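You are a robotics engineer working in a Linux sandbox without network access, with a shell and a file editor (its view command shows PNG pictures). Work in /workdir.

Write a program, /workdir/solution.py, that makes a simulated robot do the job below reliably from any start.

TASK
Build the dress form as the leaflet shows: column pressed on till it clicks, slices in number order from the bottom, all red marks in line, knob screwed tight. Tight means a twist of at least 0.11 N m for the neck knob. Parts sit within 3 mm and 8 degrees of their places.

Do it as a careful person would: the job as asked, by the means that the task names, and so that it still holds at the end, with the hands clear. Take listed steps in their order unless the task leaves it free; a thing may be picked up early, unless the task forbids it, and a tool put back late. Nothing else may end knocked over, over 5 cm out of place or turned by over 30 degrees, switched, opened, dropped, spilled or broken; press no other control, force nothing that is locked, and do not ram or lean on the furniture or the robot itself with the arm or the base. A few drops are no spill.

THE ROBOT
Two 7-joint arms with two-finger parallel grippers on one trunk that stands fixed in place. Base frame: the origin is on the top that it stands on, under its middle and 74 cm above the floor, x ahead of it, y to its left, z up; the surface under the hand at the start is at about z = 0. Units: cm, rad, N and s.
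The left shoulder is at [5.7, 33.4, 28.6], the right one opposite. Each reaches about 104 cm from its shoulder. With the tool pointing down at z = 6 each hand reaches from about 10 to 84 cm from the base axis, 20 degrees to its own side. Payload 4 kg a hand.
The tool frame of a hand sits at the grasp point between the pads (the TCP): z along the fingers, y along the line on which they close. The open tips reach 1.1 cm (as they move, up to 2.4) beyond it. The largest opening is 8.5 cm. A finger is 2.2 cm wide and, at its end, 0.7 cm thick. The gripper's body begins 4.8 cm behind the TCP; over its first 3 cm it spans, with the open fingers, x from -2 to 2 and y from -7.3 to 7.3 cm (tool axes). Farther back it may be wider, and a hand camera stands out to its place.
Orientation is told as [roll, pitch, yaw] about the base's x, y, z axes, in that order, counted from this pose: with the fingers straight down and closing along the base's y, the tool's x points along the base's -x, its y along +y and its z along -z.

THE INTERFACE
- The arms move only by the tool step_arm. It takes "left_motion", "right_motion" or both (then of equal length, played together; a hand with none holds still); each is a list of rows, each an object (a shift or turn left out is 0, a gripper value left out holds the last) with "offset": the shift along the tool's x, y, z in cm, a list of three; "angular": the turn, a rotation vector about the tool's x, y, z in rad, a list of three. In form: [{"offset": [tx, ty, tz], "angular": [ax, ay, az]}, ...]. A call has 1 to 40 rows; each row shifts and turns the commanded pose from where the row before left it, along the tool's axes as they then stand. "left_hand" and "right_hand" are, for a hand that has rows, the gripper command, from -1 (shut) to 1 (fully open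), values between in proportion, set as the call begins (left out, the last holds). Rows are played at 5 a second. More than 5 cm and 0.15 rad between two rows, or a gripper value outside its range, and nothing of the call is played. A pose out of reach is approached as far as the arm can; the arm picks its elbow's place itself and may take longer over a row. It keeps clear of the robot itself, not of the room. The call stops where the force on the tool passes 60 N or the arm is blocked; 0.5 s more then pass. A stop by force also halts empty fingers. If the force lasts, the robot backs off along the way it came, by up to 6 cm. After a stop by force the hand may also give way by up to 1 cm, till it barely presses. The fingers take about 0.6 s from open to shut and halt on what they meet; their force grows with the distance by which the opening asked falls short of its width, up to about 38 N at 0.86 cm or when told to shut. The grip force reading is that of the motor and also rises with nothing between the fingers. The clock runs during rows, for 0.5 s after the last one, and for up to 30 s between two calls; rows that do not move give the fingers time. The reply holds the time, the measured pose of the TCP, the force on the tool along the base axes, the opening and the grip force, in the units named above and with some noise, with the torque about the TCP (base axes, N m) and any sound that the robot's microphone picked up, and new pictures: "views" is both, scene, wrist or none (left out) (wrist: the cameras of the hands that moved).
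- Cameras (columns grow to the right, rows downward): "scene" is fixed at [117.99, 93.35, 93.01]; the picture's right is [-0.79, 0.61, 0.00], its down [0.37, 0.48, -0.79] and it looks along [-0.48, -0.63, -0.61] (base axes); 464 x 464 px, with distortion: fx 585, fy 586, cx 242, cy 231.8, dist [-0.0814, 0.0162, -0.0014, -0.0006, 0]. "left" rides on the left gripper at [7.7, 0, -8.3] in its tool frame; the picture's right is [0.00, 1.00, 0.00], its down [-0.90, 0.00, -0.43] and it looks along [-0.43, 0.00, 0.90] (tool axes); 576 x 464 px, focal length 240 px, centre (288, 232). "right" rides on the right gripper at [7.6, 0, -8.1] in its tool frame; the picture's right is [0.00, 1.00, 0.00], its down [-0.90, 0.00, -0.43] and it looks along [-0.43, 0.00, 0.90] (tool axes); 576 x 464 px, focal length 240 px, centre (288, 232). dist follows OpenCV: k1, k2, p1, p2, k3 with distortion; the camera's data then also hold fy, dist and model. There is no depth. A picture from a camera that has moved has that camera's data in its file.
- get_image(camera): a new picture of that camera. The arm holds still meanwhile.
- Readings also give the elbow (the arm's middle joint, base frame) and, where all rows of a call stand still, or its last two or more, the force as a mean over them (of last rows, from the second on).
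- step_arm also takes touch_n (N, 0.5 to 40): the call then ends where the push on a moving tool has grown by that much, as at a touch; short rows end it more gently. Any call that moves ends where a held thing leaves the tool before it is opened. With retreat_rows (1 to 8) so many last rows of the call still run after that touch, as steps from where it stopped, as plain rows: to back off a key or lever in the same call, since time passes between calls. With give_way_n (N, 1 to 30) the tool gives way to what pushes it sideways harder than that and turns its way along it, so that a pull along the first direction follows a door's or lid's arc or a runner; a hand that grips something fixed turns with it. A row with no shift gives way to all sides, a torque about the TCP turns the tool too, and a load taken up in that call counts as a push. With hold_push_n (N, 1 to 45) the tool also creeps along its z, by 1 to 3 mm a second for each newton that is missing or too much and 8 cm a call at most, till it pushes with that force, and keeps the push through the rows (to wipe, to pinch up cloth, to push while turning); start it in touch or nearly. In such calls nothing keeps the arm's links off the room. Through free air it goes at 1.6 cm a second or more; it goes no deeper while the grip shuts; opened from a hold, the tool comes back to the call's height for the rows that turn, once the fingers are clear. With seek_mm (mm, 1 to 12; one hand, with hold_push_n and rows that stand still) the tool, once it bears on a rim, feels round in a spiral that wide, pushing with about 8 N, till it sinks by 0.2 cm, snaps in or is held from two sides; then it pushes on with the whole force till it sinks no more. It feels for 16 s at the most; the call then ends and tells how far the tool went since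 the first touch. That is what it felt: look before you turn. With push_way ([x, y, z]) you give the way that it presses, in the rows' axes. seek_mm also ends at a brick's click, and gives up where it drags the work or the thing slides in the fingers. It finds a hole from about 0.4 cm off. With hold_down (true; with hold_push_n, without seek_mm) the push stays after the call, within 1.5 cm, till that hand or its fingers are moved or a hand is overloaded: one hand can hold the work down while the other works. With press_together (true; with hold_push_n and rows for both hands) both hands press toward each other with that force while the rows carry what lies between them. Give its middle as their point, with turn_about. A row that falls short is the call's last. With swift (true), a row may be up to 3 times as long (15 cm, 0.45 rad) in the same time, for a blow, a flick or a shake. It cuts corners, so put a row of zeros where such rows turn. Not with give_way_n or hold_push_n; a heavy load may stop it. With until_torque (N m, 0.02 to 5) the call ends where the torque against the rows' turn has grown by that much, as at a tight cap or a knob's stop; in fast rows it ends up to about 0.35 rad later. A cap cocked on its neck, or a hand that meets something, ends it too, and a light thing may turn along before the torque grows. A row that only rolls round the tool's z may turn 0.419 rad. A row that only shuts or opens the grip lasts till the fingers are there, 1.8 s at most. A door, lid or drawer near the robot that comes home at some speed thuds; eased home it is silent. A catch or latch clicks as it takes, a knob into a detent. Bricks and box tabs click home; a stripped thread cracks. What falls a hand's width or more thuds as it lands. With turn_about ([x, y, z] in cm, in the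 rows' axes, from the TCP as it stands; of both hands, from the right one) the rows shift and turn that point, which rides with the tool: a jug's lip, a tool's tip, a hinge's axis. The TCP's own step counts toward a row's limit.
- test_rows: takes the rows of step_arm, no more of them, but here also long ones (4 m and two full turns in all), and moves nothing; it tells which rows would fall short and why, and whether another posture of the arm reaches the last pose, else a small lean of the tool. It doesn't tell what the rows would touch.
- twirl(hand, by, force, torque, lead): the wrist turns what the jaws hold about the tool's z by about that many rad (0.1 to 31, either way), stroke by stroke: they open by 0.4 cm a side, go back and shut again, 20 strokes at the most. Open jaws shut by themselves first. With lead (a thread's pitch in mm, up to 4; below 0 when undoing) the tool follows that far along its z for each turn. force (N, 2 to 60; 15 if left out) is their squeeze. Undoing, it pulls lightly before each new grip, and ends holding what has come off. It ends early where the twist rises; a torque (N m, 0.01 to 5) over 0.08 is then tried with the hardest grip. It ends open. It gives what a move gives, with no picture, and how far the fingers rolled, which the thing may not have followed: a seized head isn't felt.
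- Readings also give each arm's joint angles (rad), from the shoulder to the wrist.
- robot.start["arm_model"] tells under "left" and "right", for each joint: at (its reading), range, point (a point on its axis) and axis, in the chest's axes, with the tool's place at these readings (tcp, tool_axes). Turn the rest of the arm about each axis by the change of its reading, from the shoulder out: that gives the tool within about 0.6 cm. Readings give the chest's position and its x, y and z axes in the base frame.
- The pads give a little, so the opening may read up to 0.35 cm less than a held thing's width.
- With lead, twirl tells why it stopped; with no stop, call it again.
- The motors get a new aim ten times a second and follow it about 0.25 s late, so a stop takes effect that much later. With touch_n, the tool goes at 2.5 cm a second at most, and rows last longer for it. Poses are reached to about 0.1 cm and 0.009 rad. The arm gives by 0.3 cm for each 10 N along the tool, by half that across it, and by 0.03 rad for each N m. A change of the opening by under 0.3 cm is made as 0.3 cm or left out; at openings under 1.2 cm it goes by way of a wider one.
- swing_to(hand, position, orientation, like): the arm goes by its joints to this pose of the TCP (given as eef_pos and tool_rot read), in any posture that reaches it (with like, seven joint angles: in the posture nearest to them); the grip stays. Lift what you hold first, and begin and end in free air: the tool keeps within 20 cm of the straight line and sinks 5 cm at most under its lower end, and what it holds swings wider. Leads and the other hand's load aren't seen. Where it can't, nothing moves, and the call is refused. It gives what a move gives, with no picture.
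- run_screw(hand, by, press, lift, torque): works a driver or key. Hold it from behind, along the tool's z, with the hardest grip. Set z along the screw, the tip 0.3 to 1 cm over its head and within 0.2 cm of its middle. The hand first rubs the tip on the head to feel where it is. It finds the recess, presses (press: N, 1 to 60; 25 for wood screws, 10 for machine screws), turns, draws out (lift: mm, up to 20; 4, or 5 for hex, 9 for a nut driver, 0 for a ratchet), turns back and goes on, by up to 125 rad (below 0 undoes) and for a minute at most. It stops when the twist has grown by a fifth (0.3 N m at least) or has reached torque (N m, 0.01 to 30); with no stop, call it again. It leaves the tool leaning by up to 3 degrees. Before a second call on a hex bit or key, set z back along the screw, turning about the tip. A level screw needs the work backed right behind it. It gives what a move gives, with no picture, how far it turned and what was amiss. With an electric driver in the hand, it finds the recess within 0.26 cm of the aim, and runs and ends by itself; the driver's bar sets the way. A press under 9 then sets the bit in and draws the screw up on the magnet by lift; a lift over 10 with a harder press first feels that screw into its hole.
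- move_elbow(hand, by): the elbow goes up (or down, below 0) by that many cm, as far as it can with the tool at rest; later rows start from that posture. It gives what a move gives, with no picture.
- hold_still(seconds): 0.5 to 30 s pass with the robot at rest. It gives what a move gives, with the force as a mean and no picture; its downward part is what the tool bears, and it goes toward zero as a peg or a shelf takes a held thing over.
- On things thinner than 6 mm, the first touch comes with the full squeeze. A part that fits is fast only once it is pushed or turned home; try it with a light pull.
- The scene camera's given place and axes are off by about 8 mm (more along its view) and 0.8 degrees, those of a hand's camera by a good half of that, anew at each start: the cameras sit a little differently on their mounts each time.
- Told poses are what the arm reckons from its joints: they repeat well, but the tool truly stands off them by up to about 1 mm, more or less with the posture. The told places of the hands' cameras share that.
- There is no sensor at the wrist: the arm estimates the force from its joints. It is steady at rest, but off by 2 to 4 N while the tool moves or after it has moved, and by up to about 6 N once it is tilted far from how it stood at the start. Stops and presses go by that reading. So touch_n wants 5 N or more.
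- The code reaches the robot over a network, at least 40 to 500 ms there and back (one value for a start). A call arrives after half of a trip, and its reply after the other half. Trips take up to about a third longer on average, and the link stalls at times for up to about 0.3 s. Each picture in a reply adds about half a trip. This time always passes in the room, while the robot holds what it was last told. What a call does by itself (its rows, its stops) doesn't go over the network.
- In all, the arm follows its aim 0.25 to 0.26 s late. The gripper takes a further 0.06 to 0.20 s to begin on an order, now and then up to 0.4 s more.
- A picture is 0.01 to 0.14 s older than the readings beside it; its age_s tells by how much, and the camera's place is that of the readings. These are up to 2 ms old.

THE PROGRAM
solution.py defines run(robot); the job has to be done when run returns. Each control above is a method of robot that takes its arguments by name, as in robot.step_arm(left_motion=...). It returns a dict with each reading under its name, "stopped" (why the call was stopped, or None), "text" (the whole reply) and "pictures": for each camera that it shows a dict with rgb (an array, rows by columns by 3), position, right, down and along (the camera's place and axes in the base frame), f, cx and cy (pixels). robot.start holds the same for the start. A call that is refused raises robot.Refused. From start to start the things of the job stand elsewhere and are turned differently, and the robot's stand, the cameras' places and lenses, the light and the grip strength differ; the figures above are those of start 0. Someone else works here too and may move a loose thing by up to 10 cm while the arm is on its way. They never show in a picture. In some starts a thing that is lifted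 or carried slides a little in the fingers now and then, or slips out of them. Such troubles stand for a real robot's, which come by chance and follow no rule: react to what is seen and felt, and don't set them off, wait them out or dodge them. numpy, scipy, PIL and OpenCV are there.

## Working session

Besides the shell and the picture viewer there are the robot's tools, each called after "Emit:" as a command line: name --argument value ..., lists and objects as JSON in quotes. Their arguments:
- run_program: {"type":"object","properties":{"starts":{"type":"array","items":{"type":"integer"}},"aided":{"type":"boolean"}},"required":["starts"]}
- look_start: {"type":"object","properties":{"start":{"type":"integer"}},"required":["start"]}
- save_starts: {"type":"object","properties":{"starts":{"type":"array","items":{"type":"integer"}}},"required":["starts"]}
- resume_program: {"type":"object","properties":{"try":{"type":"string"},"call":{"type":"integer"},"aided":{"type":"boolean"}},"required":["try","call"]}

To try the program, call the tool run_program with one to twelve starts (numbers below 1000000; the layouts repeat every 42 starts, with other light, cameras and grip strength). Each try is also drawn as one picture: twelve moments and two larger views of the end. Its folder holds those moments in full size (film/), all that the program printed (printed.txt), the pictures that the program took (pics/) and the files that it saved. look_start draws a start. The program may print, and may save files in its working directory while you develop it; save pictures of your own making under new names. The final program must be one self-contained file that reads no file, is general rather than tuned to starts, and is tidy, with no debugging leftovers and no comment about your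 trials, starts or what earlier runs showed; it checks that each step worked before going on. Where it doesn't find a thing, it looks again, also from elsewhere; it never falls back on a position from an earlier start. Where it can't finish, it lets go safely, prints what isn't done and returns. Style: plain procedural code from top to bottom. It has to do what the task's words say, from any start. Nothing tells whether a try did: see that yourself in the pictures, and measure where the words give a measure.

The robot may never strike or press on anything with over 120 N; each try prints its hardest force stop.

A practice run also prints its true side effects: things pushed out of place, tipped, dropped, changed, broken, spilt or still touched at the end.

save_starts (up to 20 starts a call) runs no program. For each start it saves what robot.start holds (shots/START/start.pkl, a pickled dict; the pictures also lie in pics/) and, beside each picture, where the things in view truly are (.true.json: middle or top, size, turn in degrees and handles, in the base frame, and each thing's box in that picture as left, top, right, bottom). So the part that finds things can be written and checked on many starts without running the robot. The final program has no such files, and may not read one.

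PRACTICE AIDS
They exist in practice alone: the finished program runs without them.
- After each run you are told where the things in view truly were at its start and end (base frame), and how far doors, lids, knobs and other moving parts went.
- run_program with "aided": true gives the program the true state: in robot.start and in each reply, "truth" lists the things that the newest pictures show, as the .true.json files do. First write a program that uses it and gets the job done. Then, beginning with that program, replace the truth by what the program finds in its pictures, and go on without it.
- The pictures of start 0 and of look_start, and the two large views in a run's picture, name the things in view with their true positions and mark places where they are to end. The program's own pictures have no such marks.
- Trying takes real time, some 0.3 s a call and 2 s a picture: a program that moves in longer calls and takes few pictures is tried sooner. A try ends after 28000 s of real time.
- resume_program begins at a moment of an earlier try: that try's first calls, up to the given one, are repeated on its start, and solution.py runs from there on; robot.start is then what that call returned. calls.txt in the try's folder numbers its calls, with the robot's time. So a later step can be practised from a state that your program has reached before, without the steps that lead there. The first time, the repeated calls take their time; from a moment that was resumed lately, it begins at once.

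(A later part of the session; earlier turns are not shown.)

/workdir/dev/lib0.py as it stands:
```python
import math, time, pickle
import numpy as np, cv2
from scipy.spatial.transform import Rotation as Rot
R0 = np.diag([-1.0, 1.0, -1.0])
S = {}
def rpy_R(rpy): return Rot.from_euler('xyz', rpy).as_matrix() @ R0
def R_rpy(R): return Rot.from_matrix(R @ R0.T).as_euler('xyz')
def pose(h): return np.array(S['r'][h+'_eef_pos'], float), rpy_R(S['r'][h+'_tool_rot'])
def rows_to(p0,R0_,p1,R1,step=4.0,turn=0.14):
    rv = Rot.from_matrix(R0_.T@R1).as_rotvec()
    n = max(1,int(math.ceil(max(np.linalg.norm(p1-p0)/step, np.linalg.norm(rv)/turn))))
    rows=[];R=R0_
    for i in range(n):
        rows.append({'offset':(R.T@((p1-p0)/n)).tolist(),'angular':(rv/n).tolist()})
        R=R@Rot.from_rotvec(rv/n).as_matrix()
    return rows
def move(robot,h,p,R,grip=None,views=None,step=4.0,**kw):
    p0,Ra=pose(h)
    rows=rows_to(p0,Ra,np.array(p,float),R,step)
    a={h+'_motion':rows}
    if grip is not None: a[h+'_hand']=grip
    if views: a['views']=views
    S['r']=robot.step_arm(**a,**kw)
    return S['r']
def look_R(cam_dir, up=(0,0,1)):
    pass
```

Emit:
run_program --starts '[0]' --aided true

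```text
start 0: the program ran to its end; ended at 15 s after 7 calls; force stops 0; side effects: none; picture: runs/002_start0/film.png
truly, at the start (base frame, cm): form foot middle [51.5, 7.0, 2.7], turned 90.0 degrees; form slice middle [48.9, 19.2, 2.2], turned 84.0 degrees; form slice middle [39.0, -5.2, 2.2], turned 97.0 degrees; form slice middle [57.0, -14.7, 2.2], turned 175.0 degrees; form slice middle [39.2, 36.6, 2.2], turned -45.0 degrees; form slice middle [59.2, -27.1, 2.2], turned 141.0 degrees; form slice middle [53.9, 48.7, 1.9], turned 1.0 degrees; form slice middle [56.2, 28.5, 2.2], turned 80.0 degrees; form slice middle [42.9, -31.9, 2.2], turned -156.0 degrees; form slice middle [57.3, 18.0, 2.2], turned -91.0 degrees; form slice middle [39.6, -16.6, 2.2], turned 94.0 degrees; form slice middle [49.1, -5.2, 2.2], turned 84.0 degrees; form slice middle [64.8, 36.6, 1.9], turned -97.0 degrees; form slice middle [38.9, 22.7, 2.2], turned 67.0 degrees; form slice middle [48.9, -16.6, 3.4], turned 90.0 degrees; form neck middle [55.7, -36.2, 1.1], turned -22.0 degrees
truly, at the end (base frame, cm): form foot middle [51.5, 7.0, 2.7], turned 90.0 degrees; form slice middle [48.9, 19.2, 2.2], turned 84.0 degrees; form slice middle [39.0, -5.2, 2.2], turned 97.0 degrees; form slice middle [57.0, -14.7, 2.2], turned 175.0 degrees; form slice middle [39.2, 36.6, 2.2], turned -45.0 degrees; form slice middle [59.2, -27.1, 2.2], turned 141.0 degrees; form slice middle [53.9, 48.7, 1.9], turned 1.0 degrees; form slice middle [56.2, 28.5, 2.2], turned 80.0 degrees; form slice middle [42.9, -31.9, 2.2], turned -156.0 degrees; form slice middle [57.3, 18.0, 2.2], turned -91.0 degrees; form slice middle [39.6, -16.6, 2.2], turned 94.0 degrees; form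 slice middle [49.1, -5.2, 2.2], turned 84.0 degrees; form slice middle [64.8, 36.6, 1.9], turned -97.0 degrees; form slice middle [38.9, 22.7, 2.2], turned 67.0 degrees; form slice middle [48.9, -16.6, 3.4], turned 90.0 degrees; form neck middle [55.7, -36.2, 1.1], turned -22.0 degrees
]
right_grip_width: 8.53
right_grip_force: 0.0
right_joint angles: [0.166, 0.354, -0.66, 1.529, 0.222, 1.333, 2.295]
right_elbow: [20.09, -31.3, 68.22]
chest position: [-0.0, 0.0, 28.56]
chest axes: [[1.0, 0.0, 0.0], [0.0, 1.0, 0.0], [0.0, 0.0, 1.0]]
t: 10.5
left_eef_pos: [46.46, 28.29, 25.42]
left_tool_rot: [0.0, -0.002, 0.0]
left_ft_force: [0.1, -0.1, 0.0]
left_torque: [0.01, 0.0, 0.0]
left_grip_width: 8.53
left_grip_force: 0.0
left_joint angles: [-0.688, 0.607, -1.293, 1.67, 0.602, 1.33, 2.429]
left_elbow: [23.59, 48.7, 63.5]
right_eef_pos: [36.03, 4.99, 23.99]
right_tool_rot: [-0.002, -0.452, -3.14]
right_ft_force: [-1.0, 0.5, -1.4]
right_torque: [-0.03, 0.08, 0.0]
right_grip_width: 8.53
right_grip_force: 0.0
right_joint angles: [0.735, 0.712, 0.044, 1.136, -0.314, 1.648, -0.665]
right_elbow: [26.8, -14.9, 60.38]
chest position: [-0.0, 0.0, 28.56]
chest axes: [[1.0, 0.0, 0.0], [0.0, 1.0, 0.0], [0.0, 0.0, 1.0]]
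taken dict_keys(['stopped', 'text', 'taken', 'truth', 'pictures'])
t: 12.5
left_eef_pos: [46.46, 28.28, 25.42]
left_tool_rot: [0.0, -0.002, 0.0]
left_ft_force: [0.0, 0.1, -0.1]
left_torque: [0.0, -0.01, -0.01]
left_grip_width: 8.53
left_grip_force: 0.0
left_joint angles: [-0.688, 0.607, -1.293, 1.67, 0.602, 1.33, 2.429]
left_elbow: [23.59, 48.7, 63.5]
right_eef_pos: [32.99, -2.03, 22.01]
right_tool_rot: [-0.003, -0.499, -3.14]
right_ft_force: [-0.3, 0.6, -2.2]
right_torque: [-0.05, 0.14, 0.02]
right_grip_width: 8.53
right_grip_force: 0.0
right_joint angles: [0.564, 0.609, -0.117, 1.428, -0.239, 1.508, -0.609]
right_elbow: [26.59, -20.61, 63.1]
chest position: [-0.0, 0.0, 28.56]
chest axes: [[1.0, 0.0, 0.0], [0.0, 1.0, 0.0], [0.0, 0.0, 1.0]]
taken dict_keys(['stopped', 'text', 'taken', 'truth', 'pictures'])
t: 14.7
left_eef_pos: [46.45, 28.3, 25.42]
left_tool_rot: [0.0, -0.002, 0.0]
left_ft_force: [0.1, 0.0, -0.2]
left_torque: [0.0, 0.01, -0.01]
left_grip_width: 8.53
left_grip_force: 0.0
left_joint angles: [-0.688, 0.607, -1.293, 1.67, 0.602, 1.33, 2.429]
left_elbow: [23.49, 48.7, 63.5]
right_eef_pos: [32.98, 11.98, 21.92]
right_tool_rot: [0.002, -0.501, -3.14]
right_ft_force: [-0.5, 1.2, -0.1]
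right_torque: [-0.19, 0.03, 0.05]
right_grip_width: 8.53
right_grip_force: 0.0
right_joint angles: [0.695, 0.853, -0.298, 0.986, -0.171, 1.635, -0.913]
right_elbow: [30.58, -13.2, 56.4]
chest position: [-0.0, 0.0, 28.56]
chest axes: [[1.0, 0.0001, 0.0], [-0.0001, 1.0, 0.0], [0.0, 0.0, 1.0]]
taken dict_keys(['stopped', 'text', 'taken', 'truth', 'pictures'])
```

```bash
cd /workdir; ls -R runs/002_start0 | head -50; cat runs/002_start0/calls.txt; cat runs/002_start0/pics/*right.json | tail -c 600
```

```text
runs/002_start0:
calls.txt
film
film.png
pics
printed.txt
solution.py

runs/002_start0/film:
00_0s.png
01_0s.png
02_0s.png
03_11s.png
04_11s.png
05_11s.png
06_11s.png
07_11s.png
08_11s.png
09_15s.png
10_15s.png
11_15s.png

runs/002_start0/pics:
000_left.json
000_left.png
000_right.json
000_right.png
000_scene.json
000_scene.png
004_right.json
004_right.png
006_right.json
006_right.png
008_right.json
008_right.png
1 1.2 s swing_to
2 10.5 s swing_to
3 10.7 s get_image
4 12.5 s swing_to
5 12.7 s get_image
6 14.7 s swing_to
7 14.9 s get_image
2.0, "age_s": 0.05}{"position": [46.38, 5.06, 27.97], "right": [-0.0002, -1.0, -0.0031], "down": [-0.6224, -0.0023, 0.7828], "along": [-0.7828, 0.0021, -0.6224], "f": 240.1, "cx": 288.0, "cy": 232.0, "age_s": 0.022}{"position": [43.53, -1.92, 25.56], "right": [-0.0002, -1.0, -0.0046], "down": [-0.585, -0.0036, 0.811], "along": [-0.811, 0.0028, -0.585], "f": 240.1, "cx": 288.0, "cy": 232.0, "age_s": 0.04}{"position": [43.54, 12.07, 25.4], "right": [0.0004, -1.0, -0.0007], "down": [-0.583, -0.0008, 0.8125], "along": [-0.8125, 0.0001, -0.583], "f": 240.1, "cx": 288.0, "cy": 232.0, "age_s": 0.033}
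```

```bash
cd /workdir; python3 -c "
from PIL import Image
im=Image.new('RGB',(1728,928))
a=Image.open('runs/002_start0/pics/006_right.png').rotate(180).crop((0,0,576,464))
b=Image.open('runs/002_start0/pics/008_right.png').rotate(180)
im.paste(a.resize((1152,928),Image.LANCZOS),(0,0)); im.paste(b,(1152,0)); im.paste(Image.open('runs/002_start0/pics/004_right.png').rotate(180),(1152,464))
im.save('/tmp/m.png')"
```

```text
(no output)
```

View /tmp/m.png

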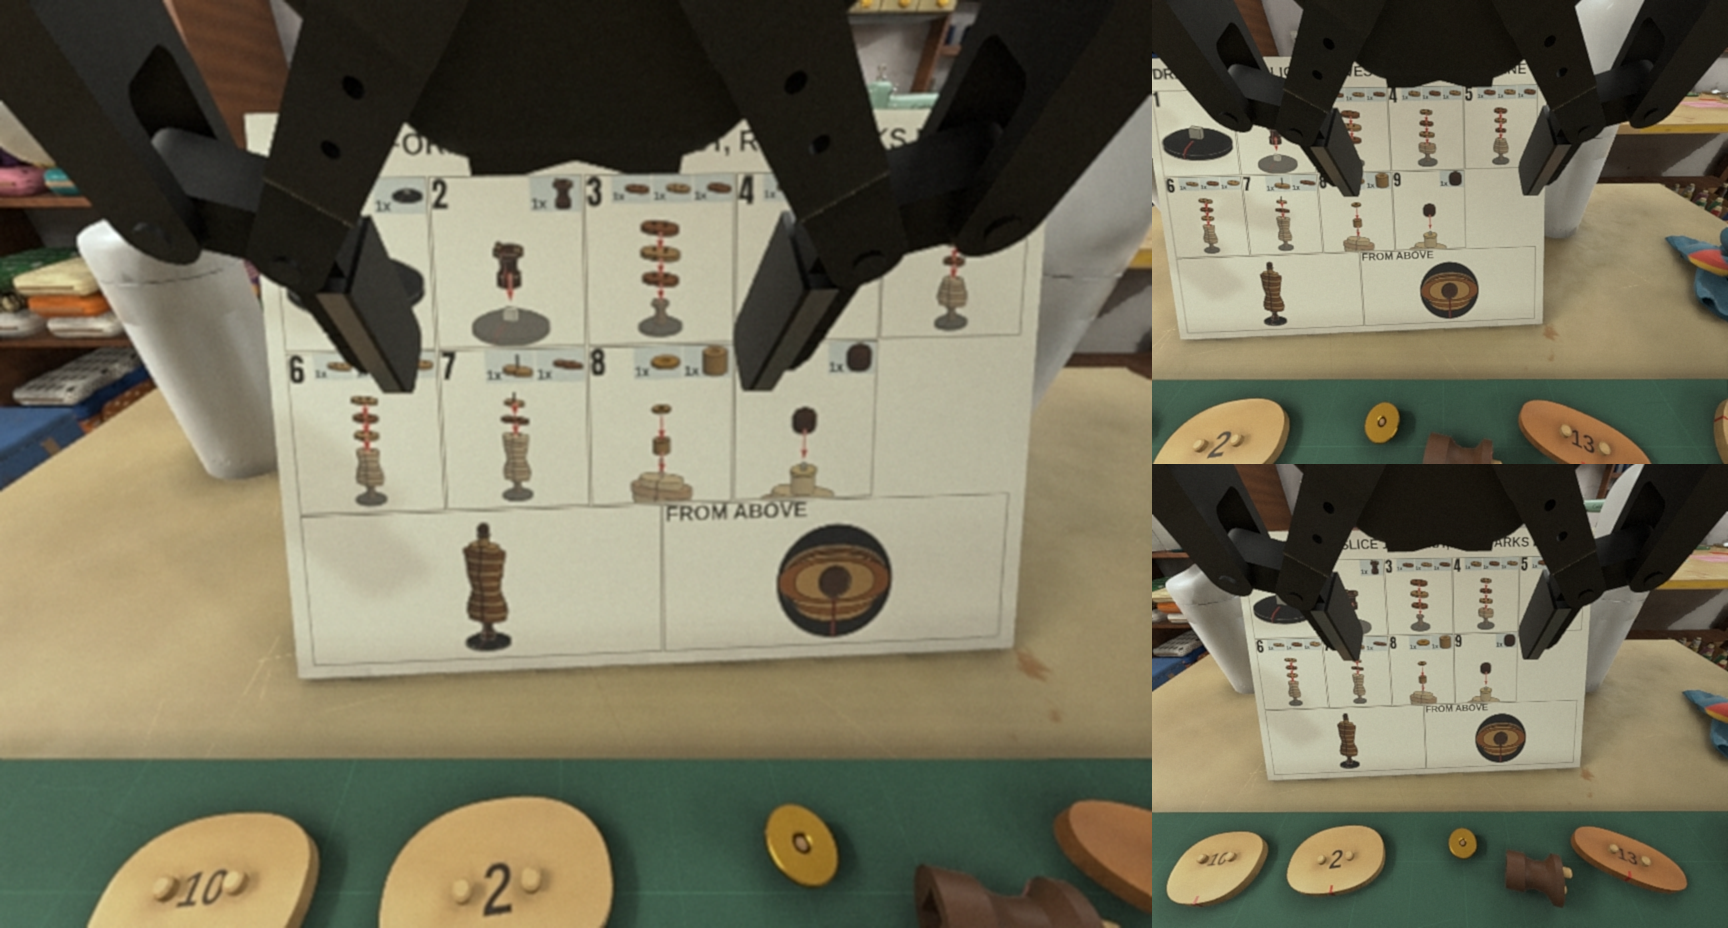

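```bash
cd /workdir/dev && cat >> lib0.py <<'EOF'
CAMP=np.array([7.65,0,-8.2])
def view_pose(target,dist,rpy):
    R=rpy_R(rpy)
    d=np.array([-0.08,0,1.0]); d/=np.linalg.norm(d)
    cam=np.array(target,float)-R@d*dist
    return cam-R@CAMP,R
def swing(robot,h,p,R,**kw):
    S['r']=robot.swing_to(hand=h,position=[float(v) for v in p],orientation=[float(v) for v in R_rpy(R)],**kw)
    return S['r']
EOF
cat > e1.py <<'EOF'
def run(robot):
    S['r']=robot.start
    def shot(h,t,d,o):
        p,R=view_pose(t,d,o)
        try:
            swing(robot,h,p,R)
            r=robot.get_image(camera=h)
            print(t,p.round(1))
        except robot.Refused as e: print('ref',e)
    swing(robot,'left',[46,35,28],rpy_R([0,0,0]))
    shot('right',[20,-6,14],15,[0,-0.9,3.14])
    shot('right',[20,6,14],15,[0,-0.9,3.14])
    shot('right',[23,1,7],15,[0,-0.8,3.14])
    shot('right',[51.5,7,3],16,[0,0,3.14])
    shot('right',[51.5,7,3],16,[0,-0.5,3.14])
    shot('right',[41,11,2.5],15,[0,0,1.57])
    shot('right',[41,11,2.5],17,[0,-0.6,1.57])
    shot('right',[41,11,2.5],17,[0,-0.6,0])
    shot('right',[37.5,4,1.5],15,[0,0,0])
    shot('right',[48.9,-16.6,3],16,[0,-0.3,0])
    shot('right',[55.7,-36.2,1],14,[0,0,0])
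    shot('right',[55.7,-36.2,1],16,[0,-0.6,-0.4])
    shot('left',[43.5,47.5,2],15,[0,0,0])
    shot('left',[43.5,47.5,2],16,[0,-0.6,0])
    shot('left',[41,11,2.5],17,[0,-0.6,-1.57])
    shot('left',[53.9,48.7,2],16,[0,-0.6,-1.57])
EOF
cat lib0.py e1.py > ../solution.py
cat > mont.py <<'EOF'
import sys,glob
from PIL import Image, ImageDraw
def mont(files,crop=None,scale=1,cols=4,out='/tmp/m.png',rot=False):
    ims=[]
    for f in files:
        im=Image.open(f).convert('RGB')
        if crop: im=im.crop(crop)
        if rot: im=im.rotate(180)
        im=im.resize((int(im.width*scale),int(im.height*scale)),Image.LANCZOS)
        ImageDraw.Draw(im).text((2,2),f.split('/')[-1][:-4],fill=(255,255,0))
        ims.append(im)
    w=max(i.width for i in ims);h=max(i.height for i in ims)
    rows=(len(ims)+cols-1)//cols
    M=Image.new('RGB',(w*min(cols,len(ims)),h*rows))
    for k,im in enumerate(ims): M.paste(im,((k%cols)*w,(k//cols)*h))
    M.save(out)
EOF
```

```text
(no output)
```

Emit:
run_program --starts '[0]'

```text
start 0: the program ran to its end; ended at 62 s after 33 calls; force stops 0; side effects: none; picture: runs/003_start0/film.png
truly, at the start (base frame, cm): form foot middle [51.5, 7.0, 2.7], turned 90.0 degrees; form slice middle [48.9, 19.2, 2.2], turned 84.0 degrees; form slice middle [39.0, -5.2, 2.2], turned 97.0 degrees; form slice middle [57.0, -14.7, 2.2], turned 175.0 degrees; form slice middle [39.2, 36.6, 2.2], turned -45.0 degrees; form slice middle [59.2, -27.1, 2.2], turned 141.0 degrees; form slice middle [53.9, 48.7, 1.9], turned 1.0 degrees; form slice middle [56.2, 28.5, 2.2], turned 80.0 degrees; form slice middle [42.9, -31.9, 2.2], turned -156.0 degrees; form slice middle [57.3, 18.0, 2.2], turned -91.0 degrees; form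 slice middle [39.6, -16.6, 2.2], turned 94.0 degrees; form slice middle [49.1, -5.2, 2.2], turned 84.0 degrees; form slice middle [64.8, 36.6, 1.9], turned -97.0 degrees; form slice middle [38.9, 22.7, 2.2], turned 67.0 degrees; form slice middle [48.9, -16.6, 3.4], turned 90.0 degrees; form neck middle [55.7, -36.2, 1.1], turned -22.0 degrees
truly, at the end (base frame, cm): form foot middle [51.5, 7.0, 2.7], turned 90.0 degrees; form slice middle [48.9, 19.2, 2.2], turned 84.0 degrees; form slice middle [39.0, -5.2, 2.2], turned 97.0 degrees; form slice middle [57.0, -14.7, 2.2], turned 175.0 degrees; form slice middle [39.2, 36.6, 2.2], turned -45.0 degrees; form slice middle [59.2, -27.1, 2.2], turned 141.0 degrees; form slice middle [53.9, 48.7, 1.9], turned 1.0 degrees; form slice middle [56.2, 28.5, 2.2], turned 80.0 degrees; form slice middle [42.9, -31.9, 2.2], turned -156.0 degrees; form slice middle [57.3, 18.0, 2.2], turned -91.0 degrees; form slice middle [39.6, -16.6, 2.2], turned 94.0 degrees; form slice middle [49.1, -5.2, 2.2], turned 84.0 degrees; form slice middle [64.8, 36.6, 1.9], turned -97.0 degrees; form slice middle [38.9, 22.7, 2.2], turned 67.0 degrees; form slice middle [48.9, -16.6, 3.4], turned 90.0 degrees; form neck middle [55.7, -36.2, 1.1], turned -22.0 degrees
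[20, -6, 14] [21.3 -6.  23.3]
[20, 6, 14] [21.3  6.  23.3]
[23, 1, 7] [23.3  1.  16.3]
[51.5, 7, 3] [45.1  7.  10.7]
[51.5, 7, 3] [49.6  7.  12.9]
[41, 11, 2.5] [41.  17.5  9.3]
[41, 11, 2.5] [41.  11.3 13.3]
[41, 11, 2.5] [41.3 11.  13.3]
[37.5, 4, 1.5] [44.   4.   8.3]
[48.9, -16.6, 3] [ 52.7 -16.6  12.3]
[55.7, -36.2, 1] [ 62.2 -36.2   6.8]
[55.7, -36.2, 1] [ 56.5 -36.5  11. ]
[43.5, 47.5, 2] [50.  47.5  8.8]
[43.5, 47.5, 2] [44.4 47.5 12. ]
[41, 11, 2.5] [41.  10.7 13.3]
[53.9, 48.7, 2] [53.9 47.8 12. ]
```

```bash
cd /workdir/dev; python3 -c "
from mont import *
f=sorted(glob.glob('../runs/003_start0/pics/*.png'))[3:]
mont(f[:3],crop=(60,0,516,330),scale=1.4,cols=3,rot=True,out='/tmp/a.png')
mont(f[3:],crop=(178,50,398,250),scale=2,cols=4,out='/tmp/b.png')
"
```

```text
(no output)
```

View /tmp/a.png

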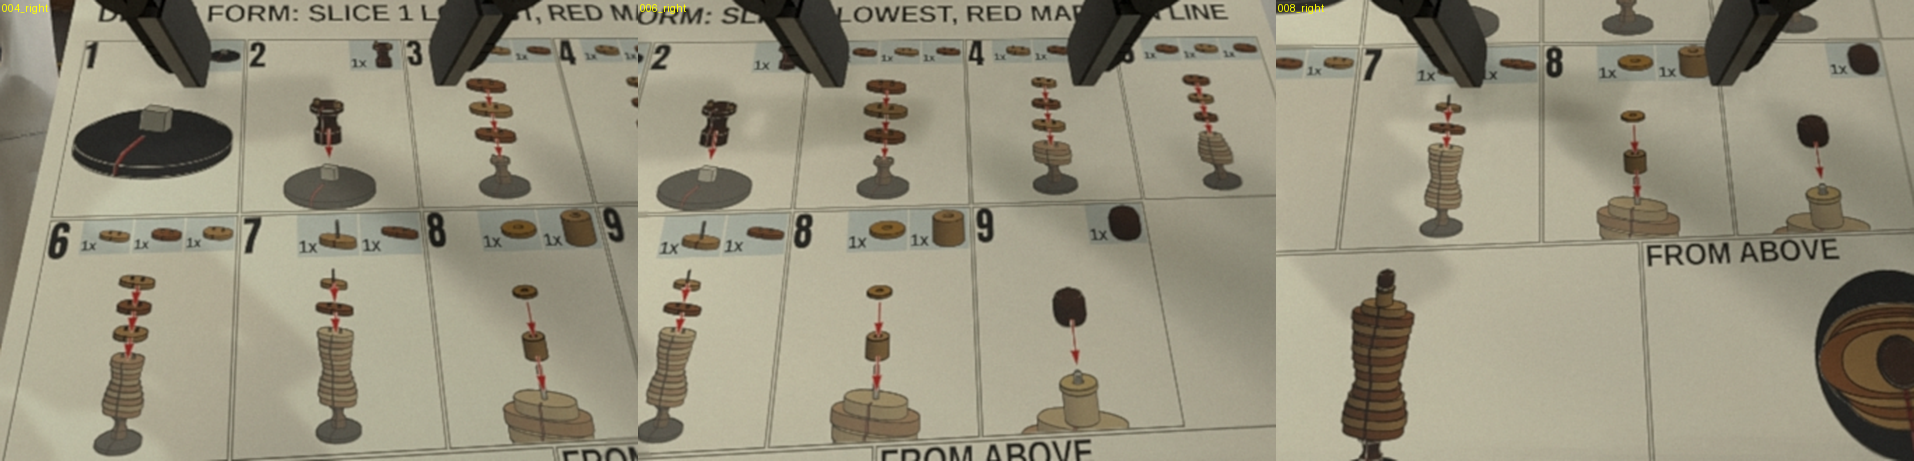

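View /tmp/b.png

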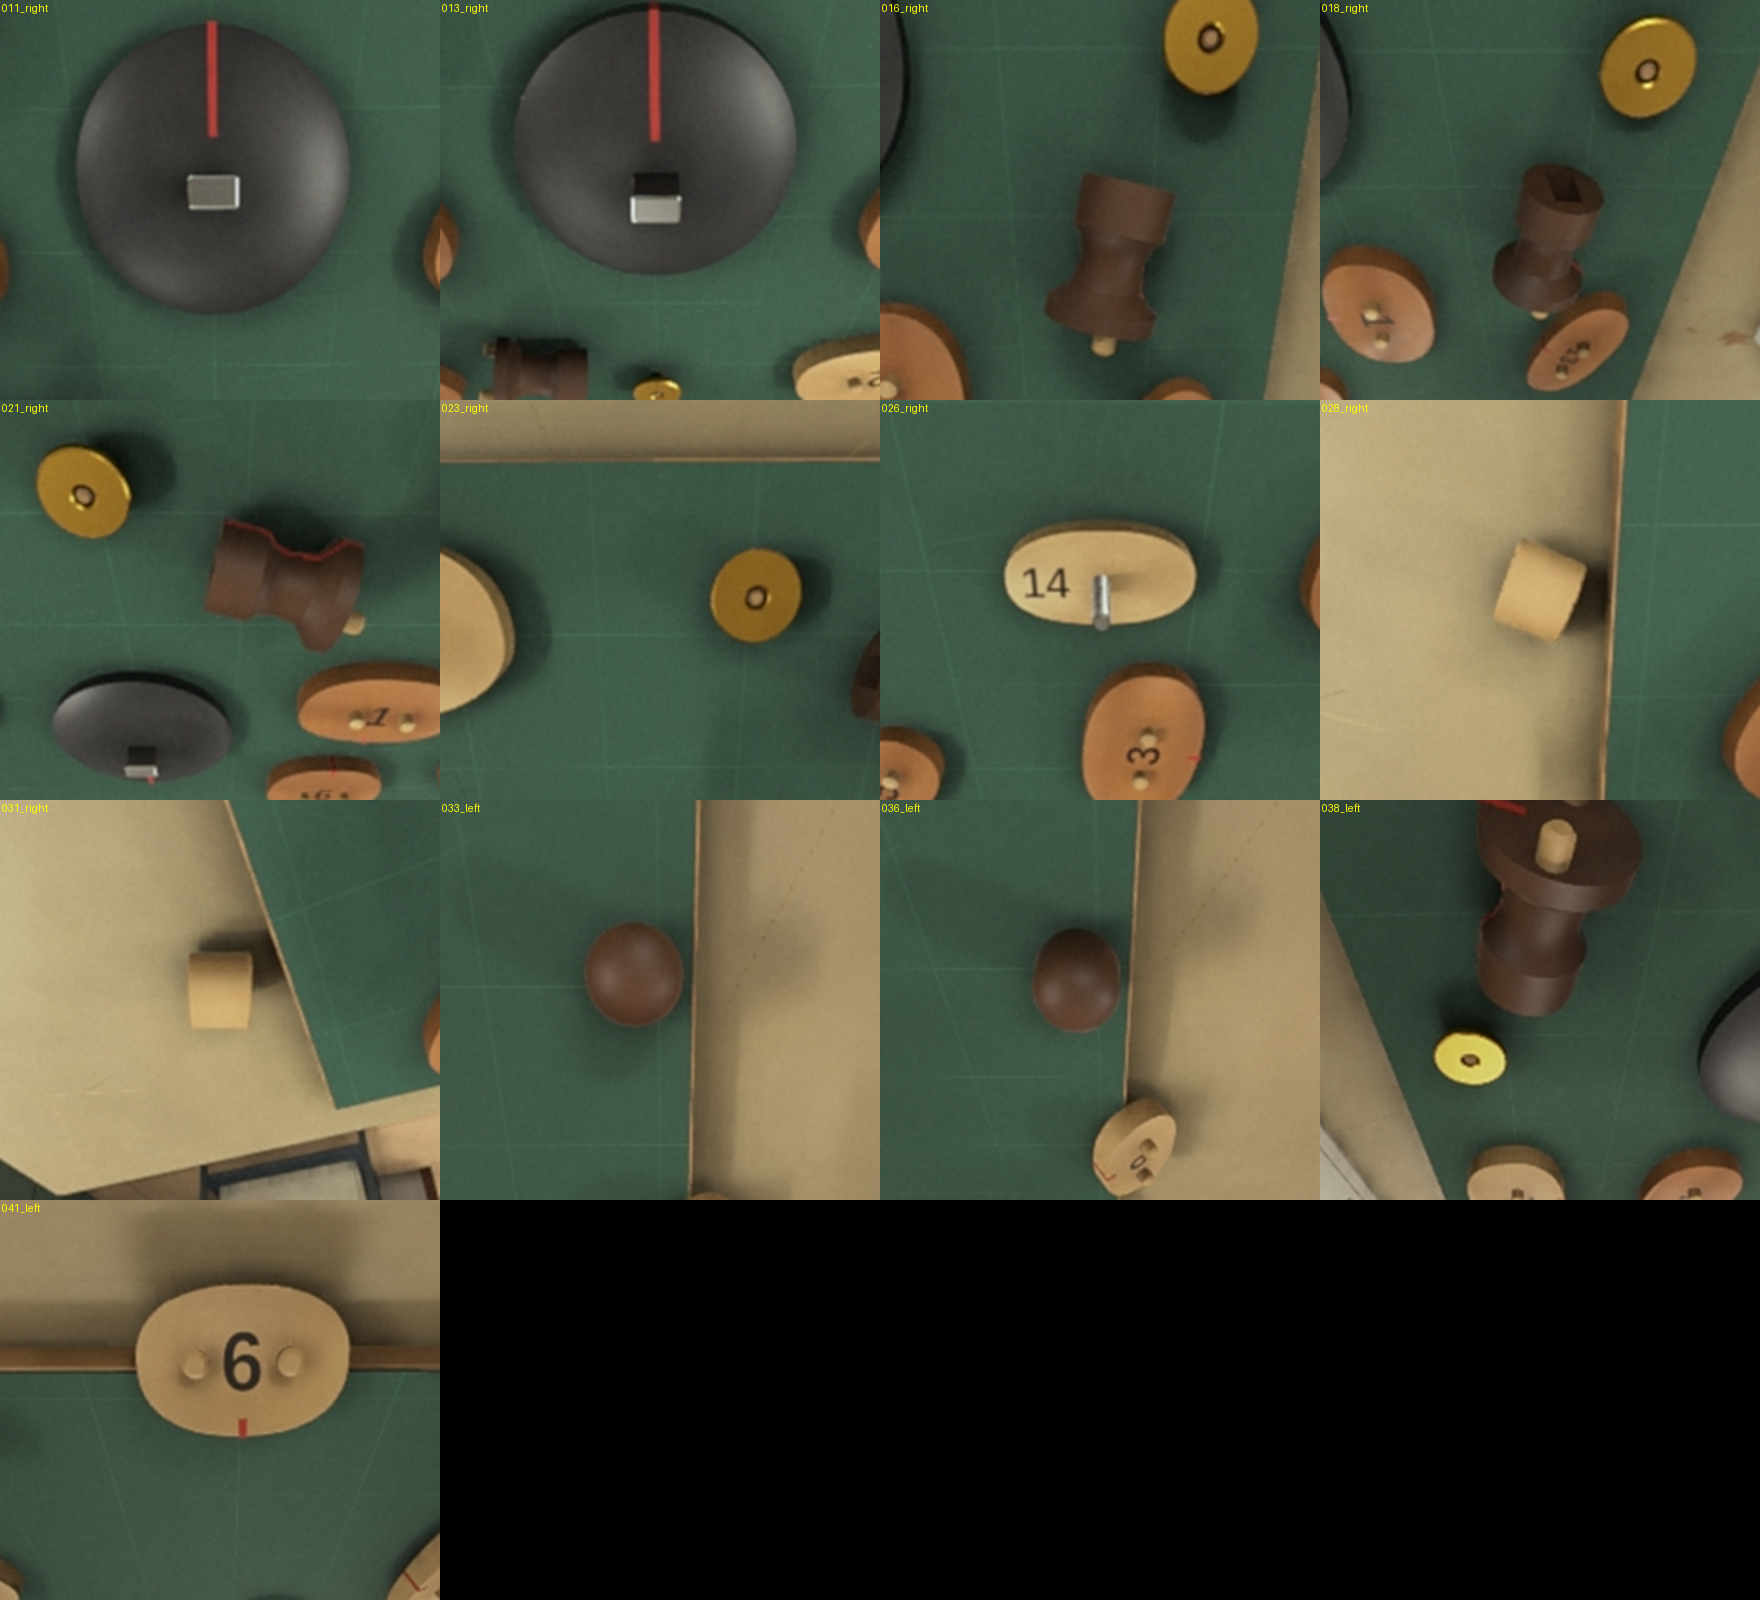

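```bash
cd /workdir; python3 -c "
import json,pickle,numpy as np
np.set_printoptions(precision=2,suppress=True,linewidth=200)
sizes=set()
for s in range(20):
    d=pickle.load(open(f'shots/{s}/start.pkl','rb'))
    T={}
    for c in ['scene','left','right']:
        for t in json.load(open(f'shots/{s}/pics/000_{c}.true.json'))['things']:
            T[(t['name'],tuple(t['size']))]=t; sizes.add((t['name'],tuple(t['size'])))
    f=[t for k,t in T.items() if k[0]=='form foot'][0]
    n=[t for k,t in T.items() if k[0]=='form neck']
    P=d['pictures']
    sh=d['arm_model']['left']['point'][1]
    print(s,len(T),'foot',f['centre'],f['yaw'],'neck',[(t['centre'],t['tilt']) for t in n],'tilts',[t['tilt'] for k,t in T.items() if k[0]=='form slice' and t['tilt']],'|',P['left']['f'],P['right']['f'],P['left'].get('dist'),P['left']['rgb'].shape,d['chest position'],sh)
print(len(sizes))
from scipy.spatial.transform import Rotation as Rot
for s in range(8):
    d=pickle.load(open(f'shots/{s}/start.pkl','rb'))
    for h in ['left','right']:
        R=Rot.from_euler('xyz',d[h+'_tool_rot']).as_matrix()@np.diag([-1,1,-1]); p=d['pictures'][h]
        print(s,h,np.array(d[h+'_eef_pos']),R.T@(p['position']-d[h+'_eef_pos']),R.T@p['along'],p['cx'],p['cy'])
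"

```

```text
0 16 foot [51.5, 7.0, 2.7] 90.0 neck [([55.7, -36.2, 1.1], 90)] tilts [33, 26] | 240.1 240.1 None (464, 576, 3) [-0.0, 0.0, 28.56] [5.66, 33.42, 0.0]
1 16 foot [49.6, 10.1, 2.7] 158.0 neck [([80.5, -18.5, 1.1], 90)] tilts [14, 18, 19] | 240.1 240.1 None (464, 576, 3) [0.01, -0.01, 28.56] [5.85, 33.52, 0.0]
2 16 foot [45.6, 6.0, 2.7] 135.0 neck [([64.9, -29.1, 2.2], 0)] tilts [20] | 240.1 240.1 None (464, 576, 3) [-0.01, 0.01, 28.6] [5.72, 33.46, 0.0]
3 16 foot [56.5, 12.0, 2.7] 90.0 neck [([61.8, -26.8, 2.2], 0)] tilts [21, 21] | 240.1 240.1 None (464, 576, 3) [-0.01, 0.01, 28.59] [6.14, 33.52, 0.0]
4 16 foot [49.1, 2.5, 2.7] 135.0 neck [([73.4, 0.2, 1.1], 90)] tilts [19] | 240.1 240.1 None (464, 576, 3) [-0.0, 0.01, 28.6] [5.83, 33.51, 0.0]
5 16 foot [56.5, 2.0, 2.7] 90.0 neck [([49.2, -33.8, 2.2], 0)] tilts [22] | 240.1 240.1 None (464, 576, 3) [-0.0, 0.02, 28.59] [5.68, 33.43, 0.0]
6 16 foot [51.5, 7.0, 2.7] 90.0 neck [([60.4, -35.6, 1.1], 90)] tilts [27] | 240.1 240.1 None (464, 576, 3) [-0.01, -0.0, 28.58] [6.37, 33.39, 0.0]
7 16 foot [51.5, 7.0, 2.7] 90.0 neck [([61.6, -31.4, 2.2], 0)] tilts [20, 25, 26] | 240.1 240.1 None (464, 576, 3) [0.01, -0.01, 28.58] [5.62, 33.38, 0.0]
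8 16 foot [51.5, 7.0, 2.7] 90.0 neck [([40.9, -25.6, 2.2], 0)] tilts [21, 18, 25] | 240.1 240.1 None (464, 576, 3) [0.0, -0.01, 28.59] [6.27, 33.46, 0.0]
9 16 foot [45.6, 6.0, 2.7] 135.0 neck [([72.8, 0.1, 1.1], 90)] tilts [14] | 240.1 240.1 None (464, 576, 3) [0.01, 0.0, 28.58] [5.78, 33.49, 0.0]
10 16 foot [51.5, 7.0, 2.7] 90.0 neck [([63.6, -27.5, 2.2], 0)] tilts [20] | 240.1 240.1 None (464, 576, 3) [-0.02, 0.02, 28.57] [5.58, 33.34, 0.0]
11 16 foot [56.5, 2.0, 2.7] 90.0 neck [([66.8, -28.7, 2.2], 0)] tilts [] | 240.1 240.1 None (464, 576, 3) [0.02, -0.02, 28.56] [5.66, 33.42, 0.0]
12 16 foot [49.1, 2.5, 2.7] 135.0 neck [([78.2, -19.7, 2.2], 0)] tilts [] | 240.1 240.1 None (464, 576, 3) [-0.0, -0.01, 28.59] [5.93, 33.53, 0.0]
13 16 foot [51.5, 7.0, 2.7] 90.0 neck [([63.4, -25.6, 2.2], 0)] tilts [] | 240.1 240.1 None (464, 576, 3) [-0.02, 0.0, 28.58] [6.51, 32.84, 0.0]
14 16 foot [56.5, 2.0, 2.7] 90.0 neck [([60.4, -34.4, 2.2], 0)] tilts [] | 240.1 240.1 None (464, 576, 3) [-0.0, -0.01, 28.57] [5.69, 33.44, 0.0]
15 16 foot [56.6, 1.4, 2.7] 90.0 neck [([61.1, -41.7, 1.1], 90)] tilts [13] | 240.1 240.1 None (464, 576, 3) [-0.0, -0.01, 28.6] [5.79, 33.49, 0.0]
16 16 foot [51.5, 7.0, 2.7] 90.0 neck [([64.1, -36.9, 1.1], 90)] tilts [27] | 240.1 240.1 None (464, 576, 3) [-0.0, -0.01, 28.56] [5.67, 33.42, 0.0]
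17 16 foot [56.5, 2.0, 2.7] 90.0 neck [([65.4, -38.6, 2.2], 0)] tilts [19] | 240.1 240.1 None (464, 576, 3) [0.02, -0.01, 28.59] [5.79, 33.49, 0.0]
18 16 foot [49.1, 2.5, 2.7] 135.0 neck [([77.3, -13.4, 2.2], 0)] tilts [20, 26, 20, 19] | 240.1 240.1 None (464, 576, 3) [-0.01, 0.0, 28.59] [5.94, 33.53, 0.0]
19 16 foot [51.5, 7.0, 2.7] 90.0 neck [([61.5, -33.0, 2.2], 0)] tilts [24, 20] | 240.1 240.1 None (464, 576, 3) [-0.0, 0.01, 28.59] [5.59, 33.34, 0.0]
16
0 left [46.46 28.29 25.42] [ 7.65 -0.01 -8.32] [-0.43  0.    0.9 ] 288.0 232.0
0 right [ 44.27 -12.26  27.68] [ 7.58  0.05 -8.08] [-0.43  0.    0.9 ] 288.0 232.0
1 left [46.13 28.69 25.73] [ 7.61  0.01 -8.33] [-0.43 -0.    0.9 ] 288.0 232.0
1 right [ 43.56 -14.72  29.01] [ 7.72  0.08 -8.35] [-0.43 -0.    0.9 ] 288.0 232.0
2 left [45.26 30.13 27.6 ] [ 7.68  0.05 -8.34] [-0.43  0.    0.9 ] 288.0 232.0
2 right [45.16 -8.47 26.36] [ 7.76  0.04 -8.35] [-0.43  0.    0.9 ] 288.0 232.0
3 left [53.   45.35 28.44] [ 7.76 -0.07 -8.3 ] [-0.43 -0.    0.9 ] 288.0 232.0
3 right [37.58 -2.87 27.86] [ 7.62 -0.03 -8.34] [-0.43 -0.    0.9 ] 288.0 232.0
4 left [46.84 27.48 27.01] [ 7.59  0.06 -8.29] [-0.43  0.    0.9 ] 288.0 232.0
4 right [ 43.62 -14.53  31.9 ] [ 7.72  0.07 -8.34] [-0.43  0.    0.9 ] 288.0 232.0
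5 left [50.38 30.85 32.31] [ 7.66 -0.04 -8.31] [-0.43  0.    0.9 ] 288.0 232.0
5 right [ 42.96 -16.56  26.62] [ 7.61  0.02 -8.35] [-0.43  0.    0.9 ] 288.0 232.0
6 left [45.54 36.6  35.52] [ 7.65  0.05 -8.32] [-0.43  0.    0.9 ] 288.0 232.0
6 right [37.3  -4.95 32.06] [ 7.75  0.08 -8.33] [-0.43  0.    0.9 ] 288.0 232.0
7 left [44.69 31.05 26.67] [ 7.75 -0.02 -8.33] [-0.43  0.    0.9 ] 288.0 232.0
7 right [37.23 -5.36 30.99] [ 7.67 -0.07 -8.31] [-0.43  0.    0.9 ] 288.0 232.0
```

```bash
cd /workdir/dev; cat > ortho0.py <<'EOF'
import pickle,json,numpy as np,cv2
def proj(p,X):
    d=X-p['position']; x=d@p['right'];y=d@p['down'];z=d@p['along']
    x=x/z;y=y/z
    if 'dist' in p:
        k1,k2,p1,p2,k3=p['dist'];r2=x*x+y*y;g=1+k1*r2+k2*r2*r2+k3*r2**3
        x,y=x*g+2*p1*x*y+p2*(r2+2*x*x),y*g+p1*(r2+2*y*y)+2*p2*x*y
    return np.stack([p['f']*x+p['cx'],p.get('fy',p['f'])*y+p['cy']],-1)
out=[]
for s in range(20):
    d=pickle.load(open(f'../shots/{s}/start.pkl','rb'))
    f=[t for t in json.load(open(f'../shots/{s}/pics/000_scene.true.json'))['things'] if t['name']=='form foot'][0]
    a=np.radians(90 if s in (0,3,5,6,8,10,11) else 135)
    p=d['pictures']['scene']
    im=cv2.resize(p['rgb'],None,fx=1.0,fy=1.0)
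    out.append(im)
from PIL import Image
M=np.concatenate([np.concatenate(out[12+4*r:16+4*r],1) for r in range(2)],0)
Image.fromarray(M).save('/tmp/m.png')
EOF
python3 ortho0.py
```

```text
(no output)
```

View /tmp/m.png

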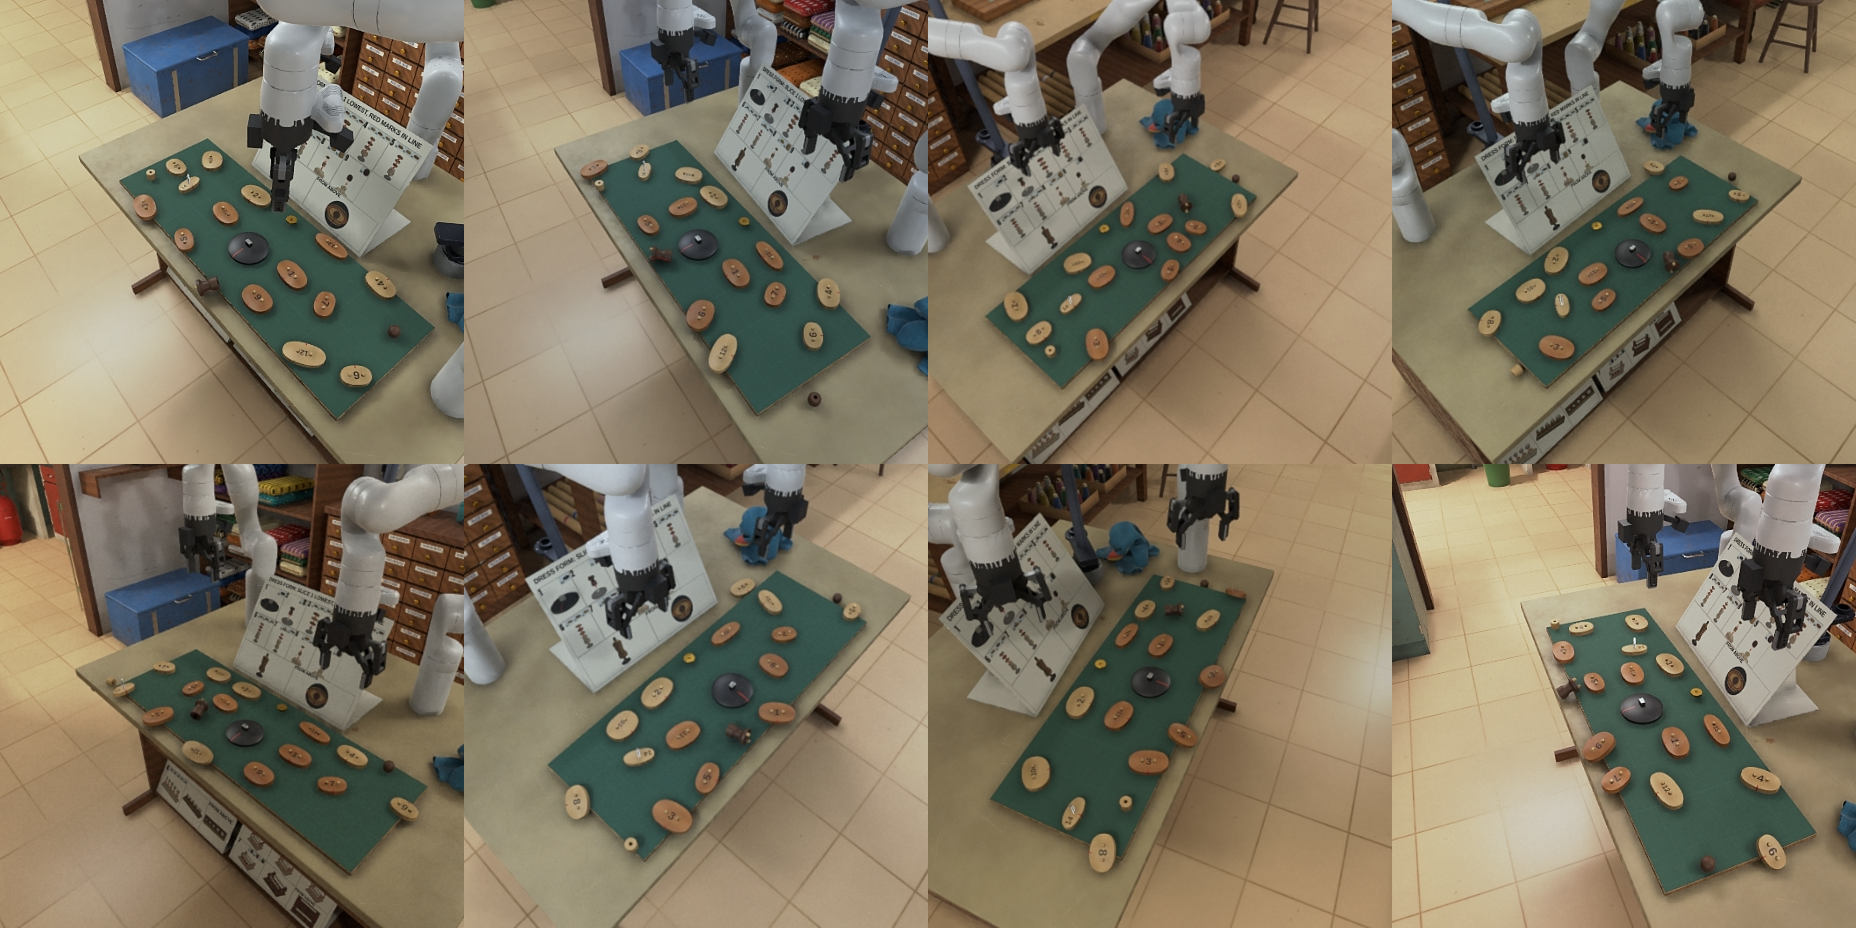

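```bash
cd /workdir/dev && cat > e2.py <<'EOF'
def run(robot):
    S['r']=robot.start
    def j(h): return np.round(S['r'][h+'_joint angles'],2).tolist(), S['r'][h+'_elbow'], S['r']['t']
    # tip reach
    move(robot,'left',[46,28.5,8],rpy_R([0,0,-0.0]));print(j('left'))
    for g in [-1,-0.5,0,0.3]:
        move(robot,'left',[47,29.5,5],rpy_R([0,0,0]),grip=g)
        S['r']=robot.step_arm(left_motion=[{}]*4)
        w=S['r']['left_grip_width']
        r=move(robot,'left',[47,29.5,2],rpy_R([0,0,0]),step=0.12,touch_n=5)
        print(g,w,r['left_eef_pos'],r['left_ft_force'],r['stopped'])
        r=S['r']=robot.hold_still(seconds=1)
        print('   ',r['left_eef_pos'],r['left_ft_force'])
    print(r['text'])
    move(robot,'left',[47,29.5,30],rpy_R([0,0,0]),grip=1)
    t=robot.test_rows(right_motion=[{'offset':[-30,0,0]},{'offset':[0,0,20]},{'offset':[-20,0,0]},{'angular':[0,0,3]},{'angular':[0,0,-3]},{'angular':[0,0,-3]}])
    print(t)
    # look at the other hand
    swing(robot,'left',[50,22,25],rpy_R([0,0,0]))
    p,R=view_pose([48,22,33],30,[0,-1.45,1.57]); swing(robot,'right',p,R); robot.get_image(camera='right');print(j('right'))
    swing(robot,'left',[50,22,25],rpy_R([0,0,1.57])); robot.get_image(camera='right');print(j('left'))
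    swing(robot,'left',[50,22,25],rpy_R([0,0,3.14])); robot.get_image(camera='right');print(j('left'))
    swing(robot,'left',[45,42,35],rpy_R([0,0,0]))
    swing(robot,'right',[45,-5,40],rpy_R([0,-0.7,3.14])); robot.get_image(camera='right');print(j('right'))
    swing(robot,'right',[40,-5,45],rpy_R([0,-1.4,3.14])); robot.get_image(camera='right');print(j('right'))
    swing(robot,'right',[45,-15,30],rpy_R([0,0,0]));print(j('right'))
    for p,y in [([70,-20,20],0),([70,-20,8],-1.5),([40,-30,20],-3),([50,7,30],-4.5),([50,7,10],-3),([40,20,15],-1.5),([45,-15,30],0)]:
        r=move(robot,'right',p,rpy_R([0,0,y])); print(p,y,j('right'),r['stopped'],r['right_eef_pos'])
EOF
cat lib0.py e2.py > ../solution.py
```

```text
(no output)
```

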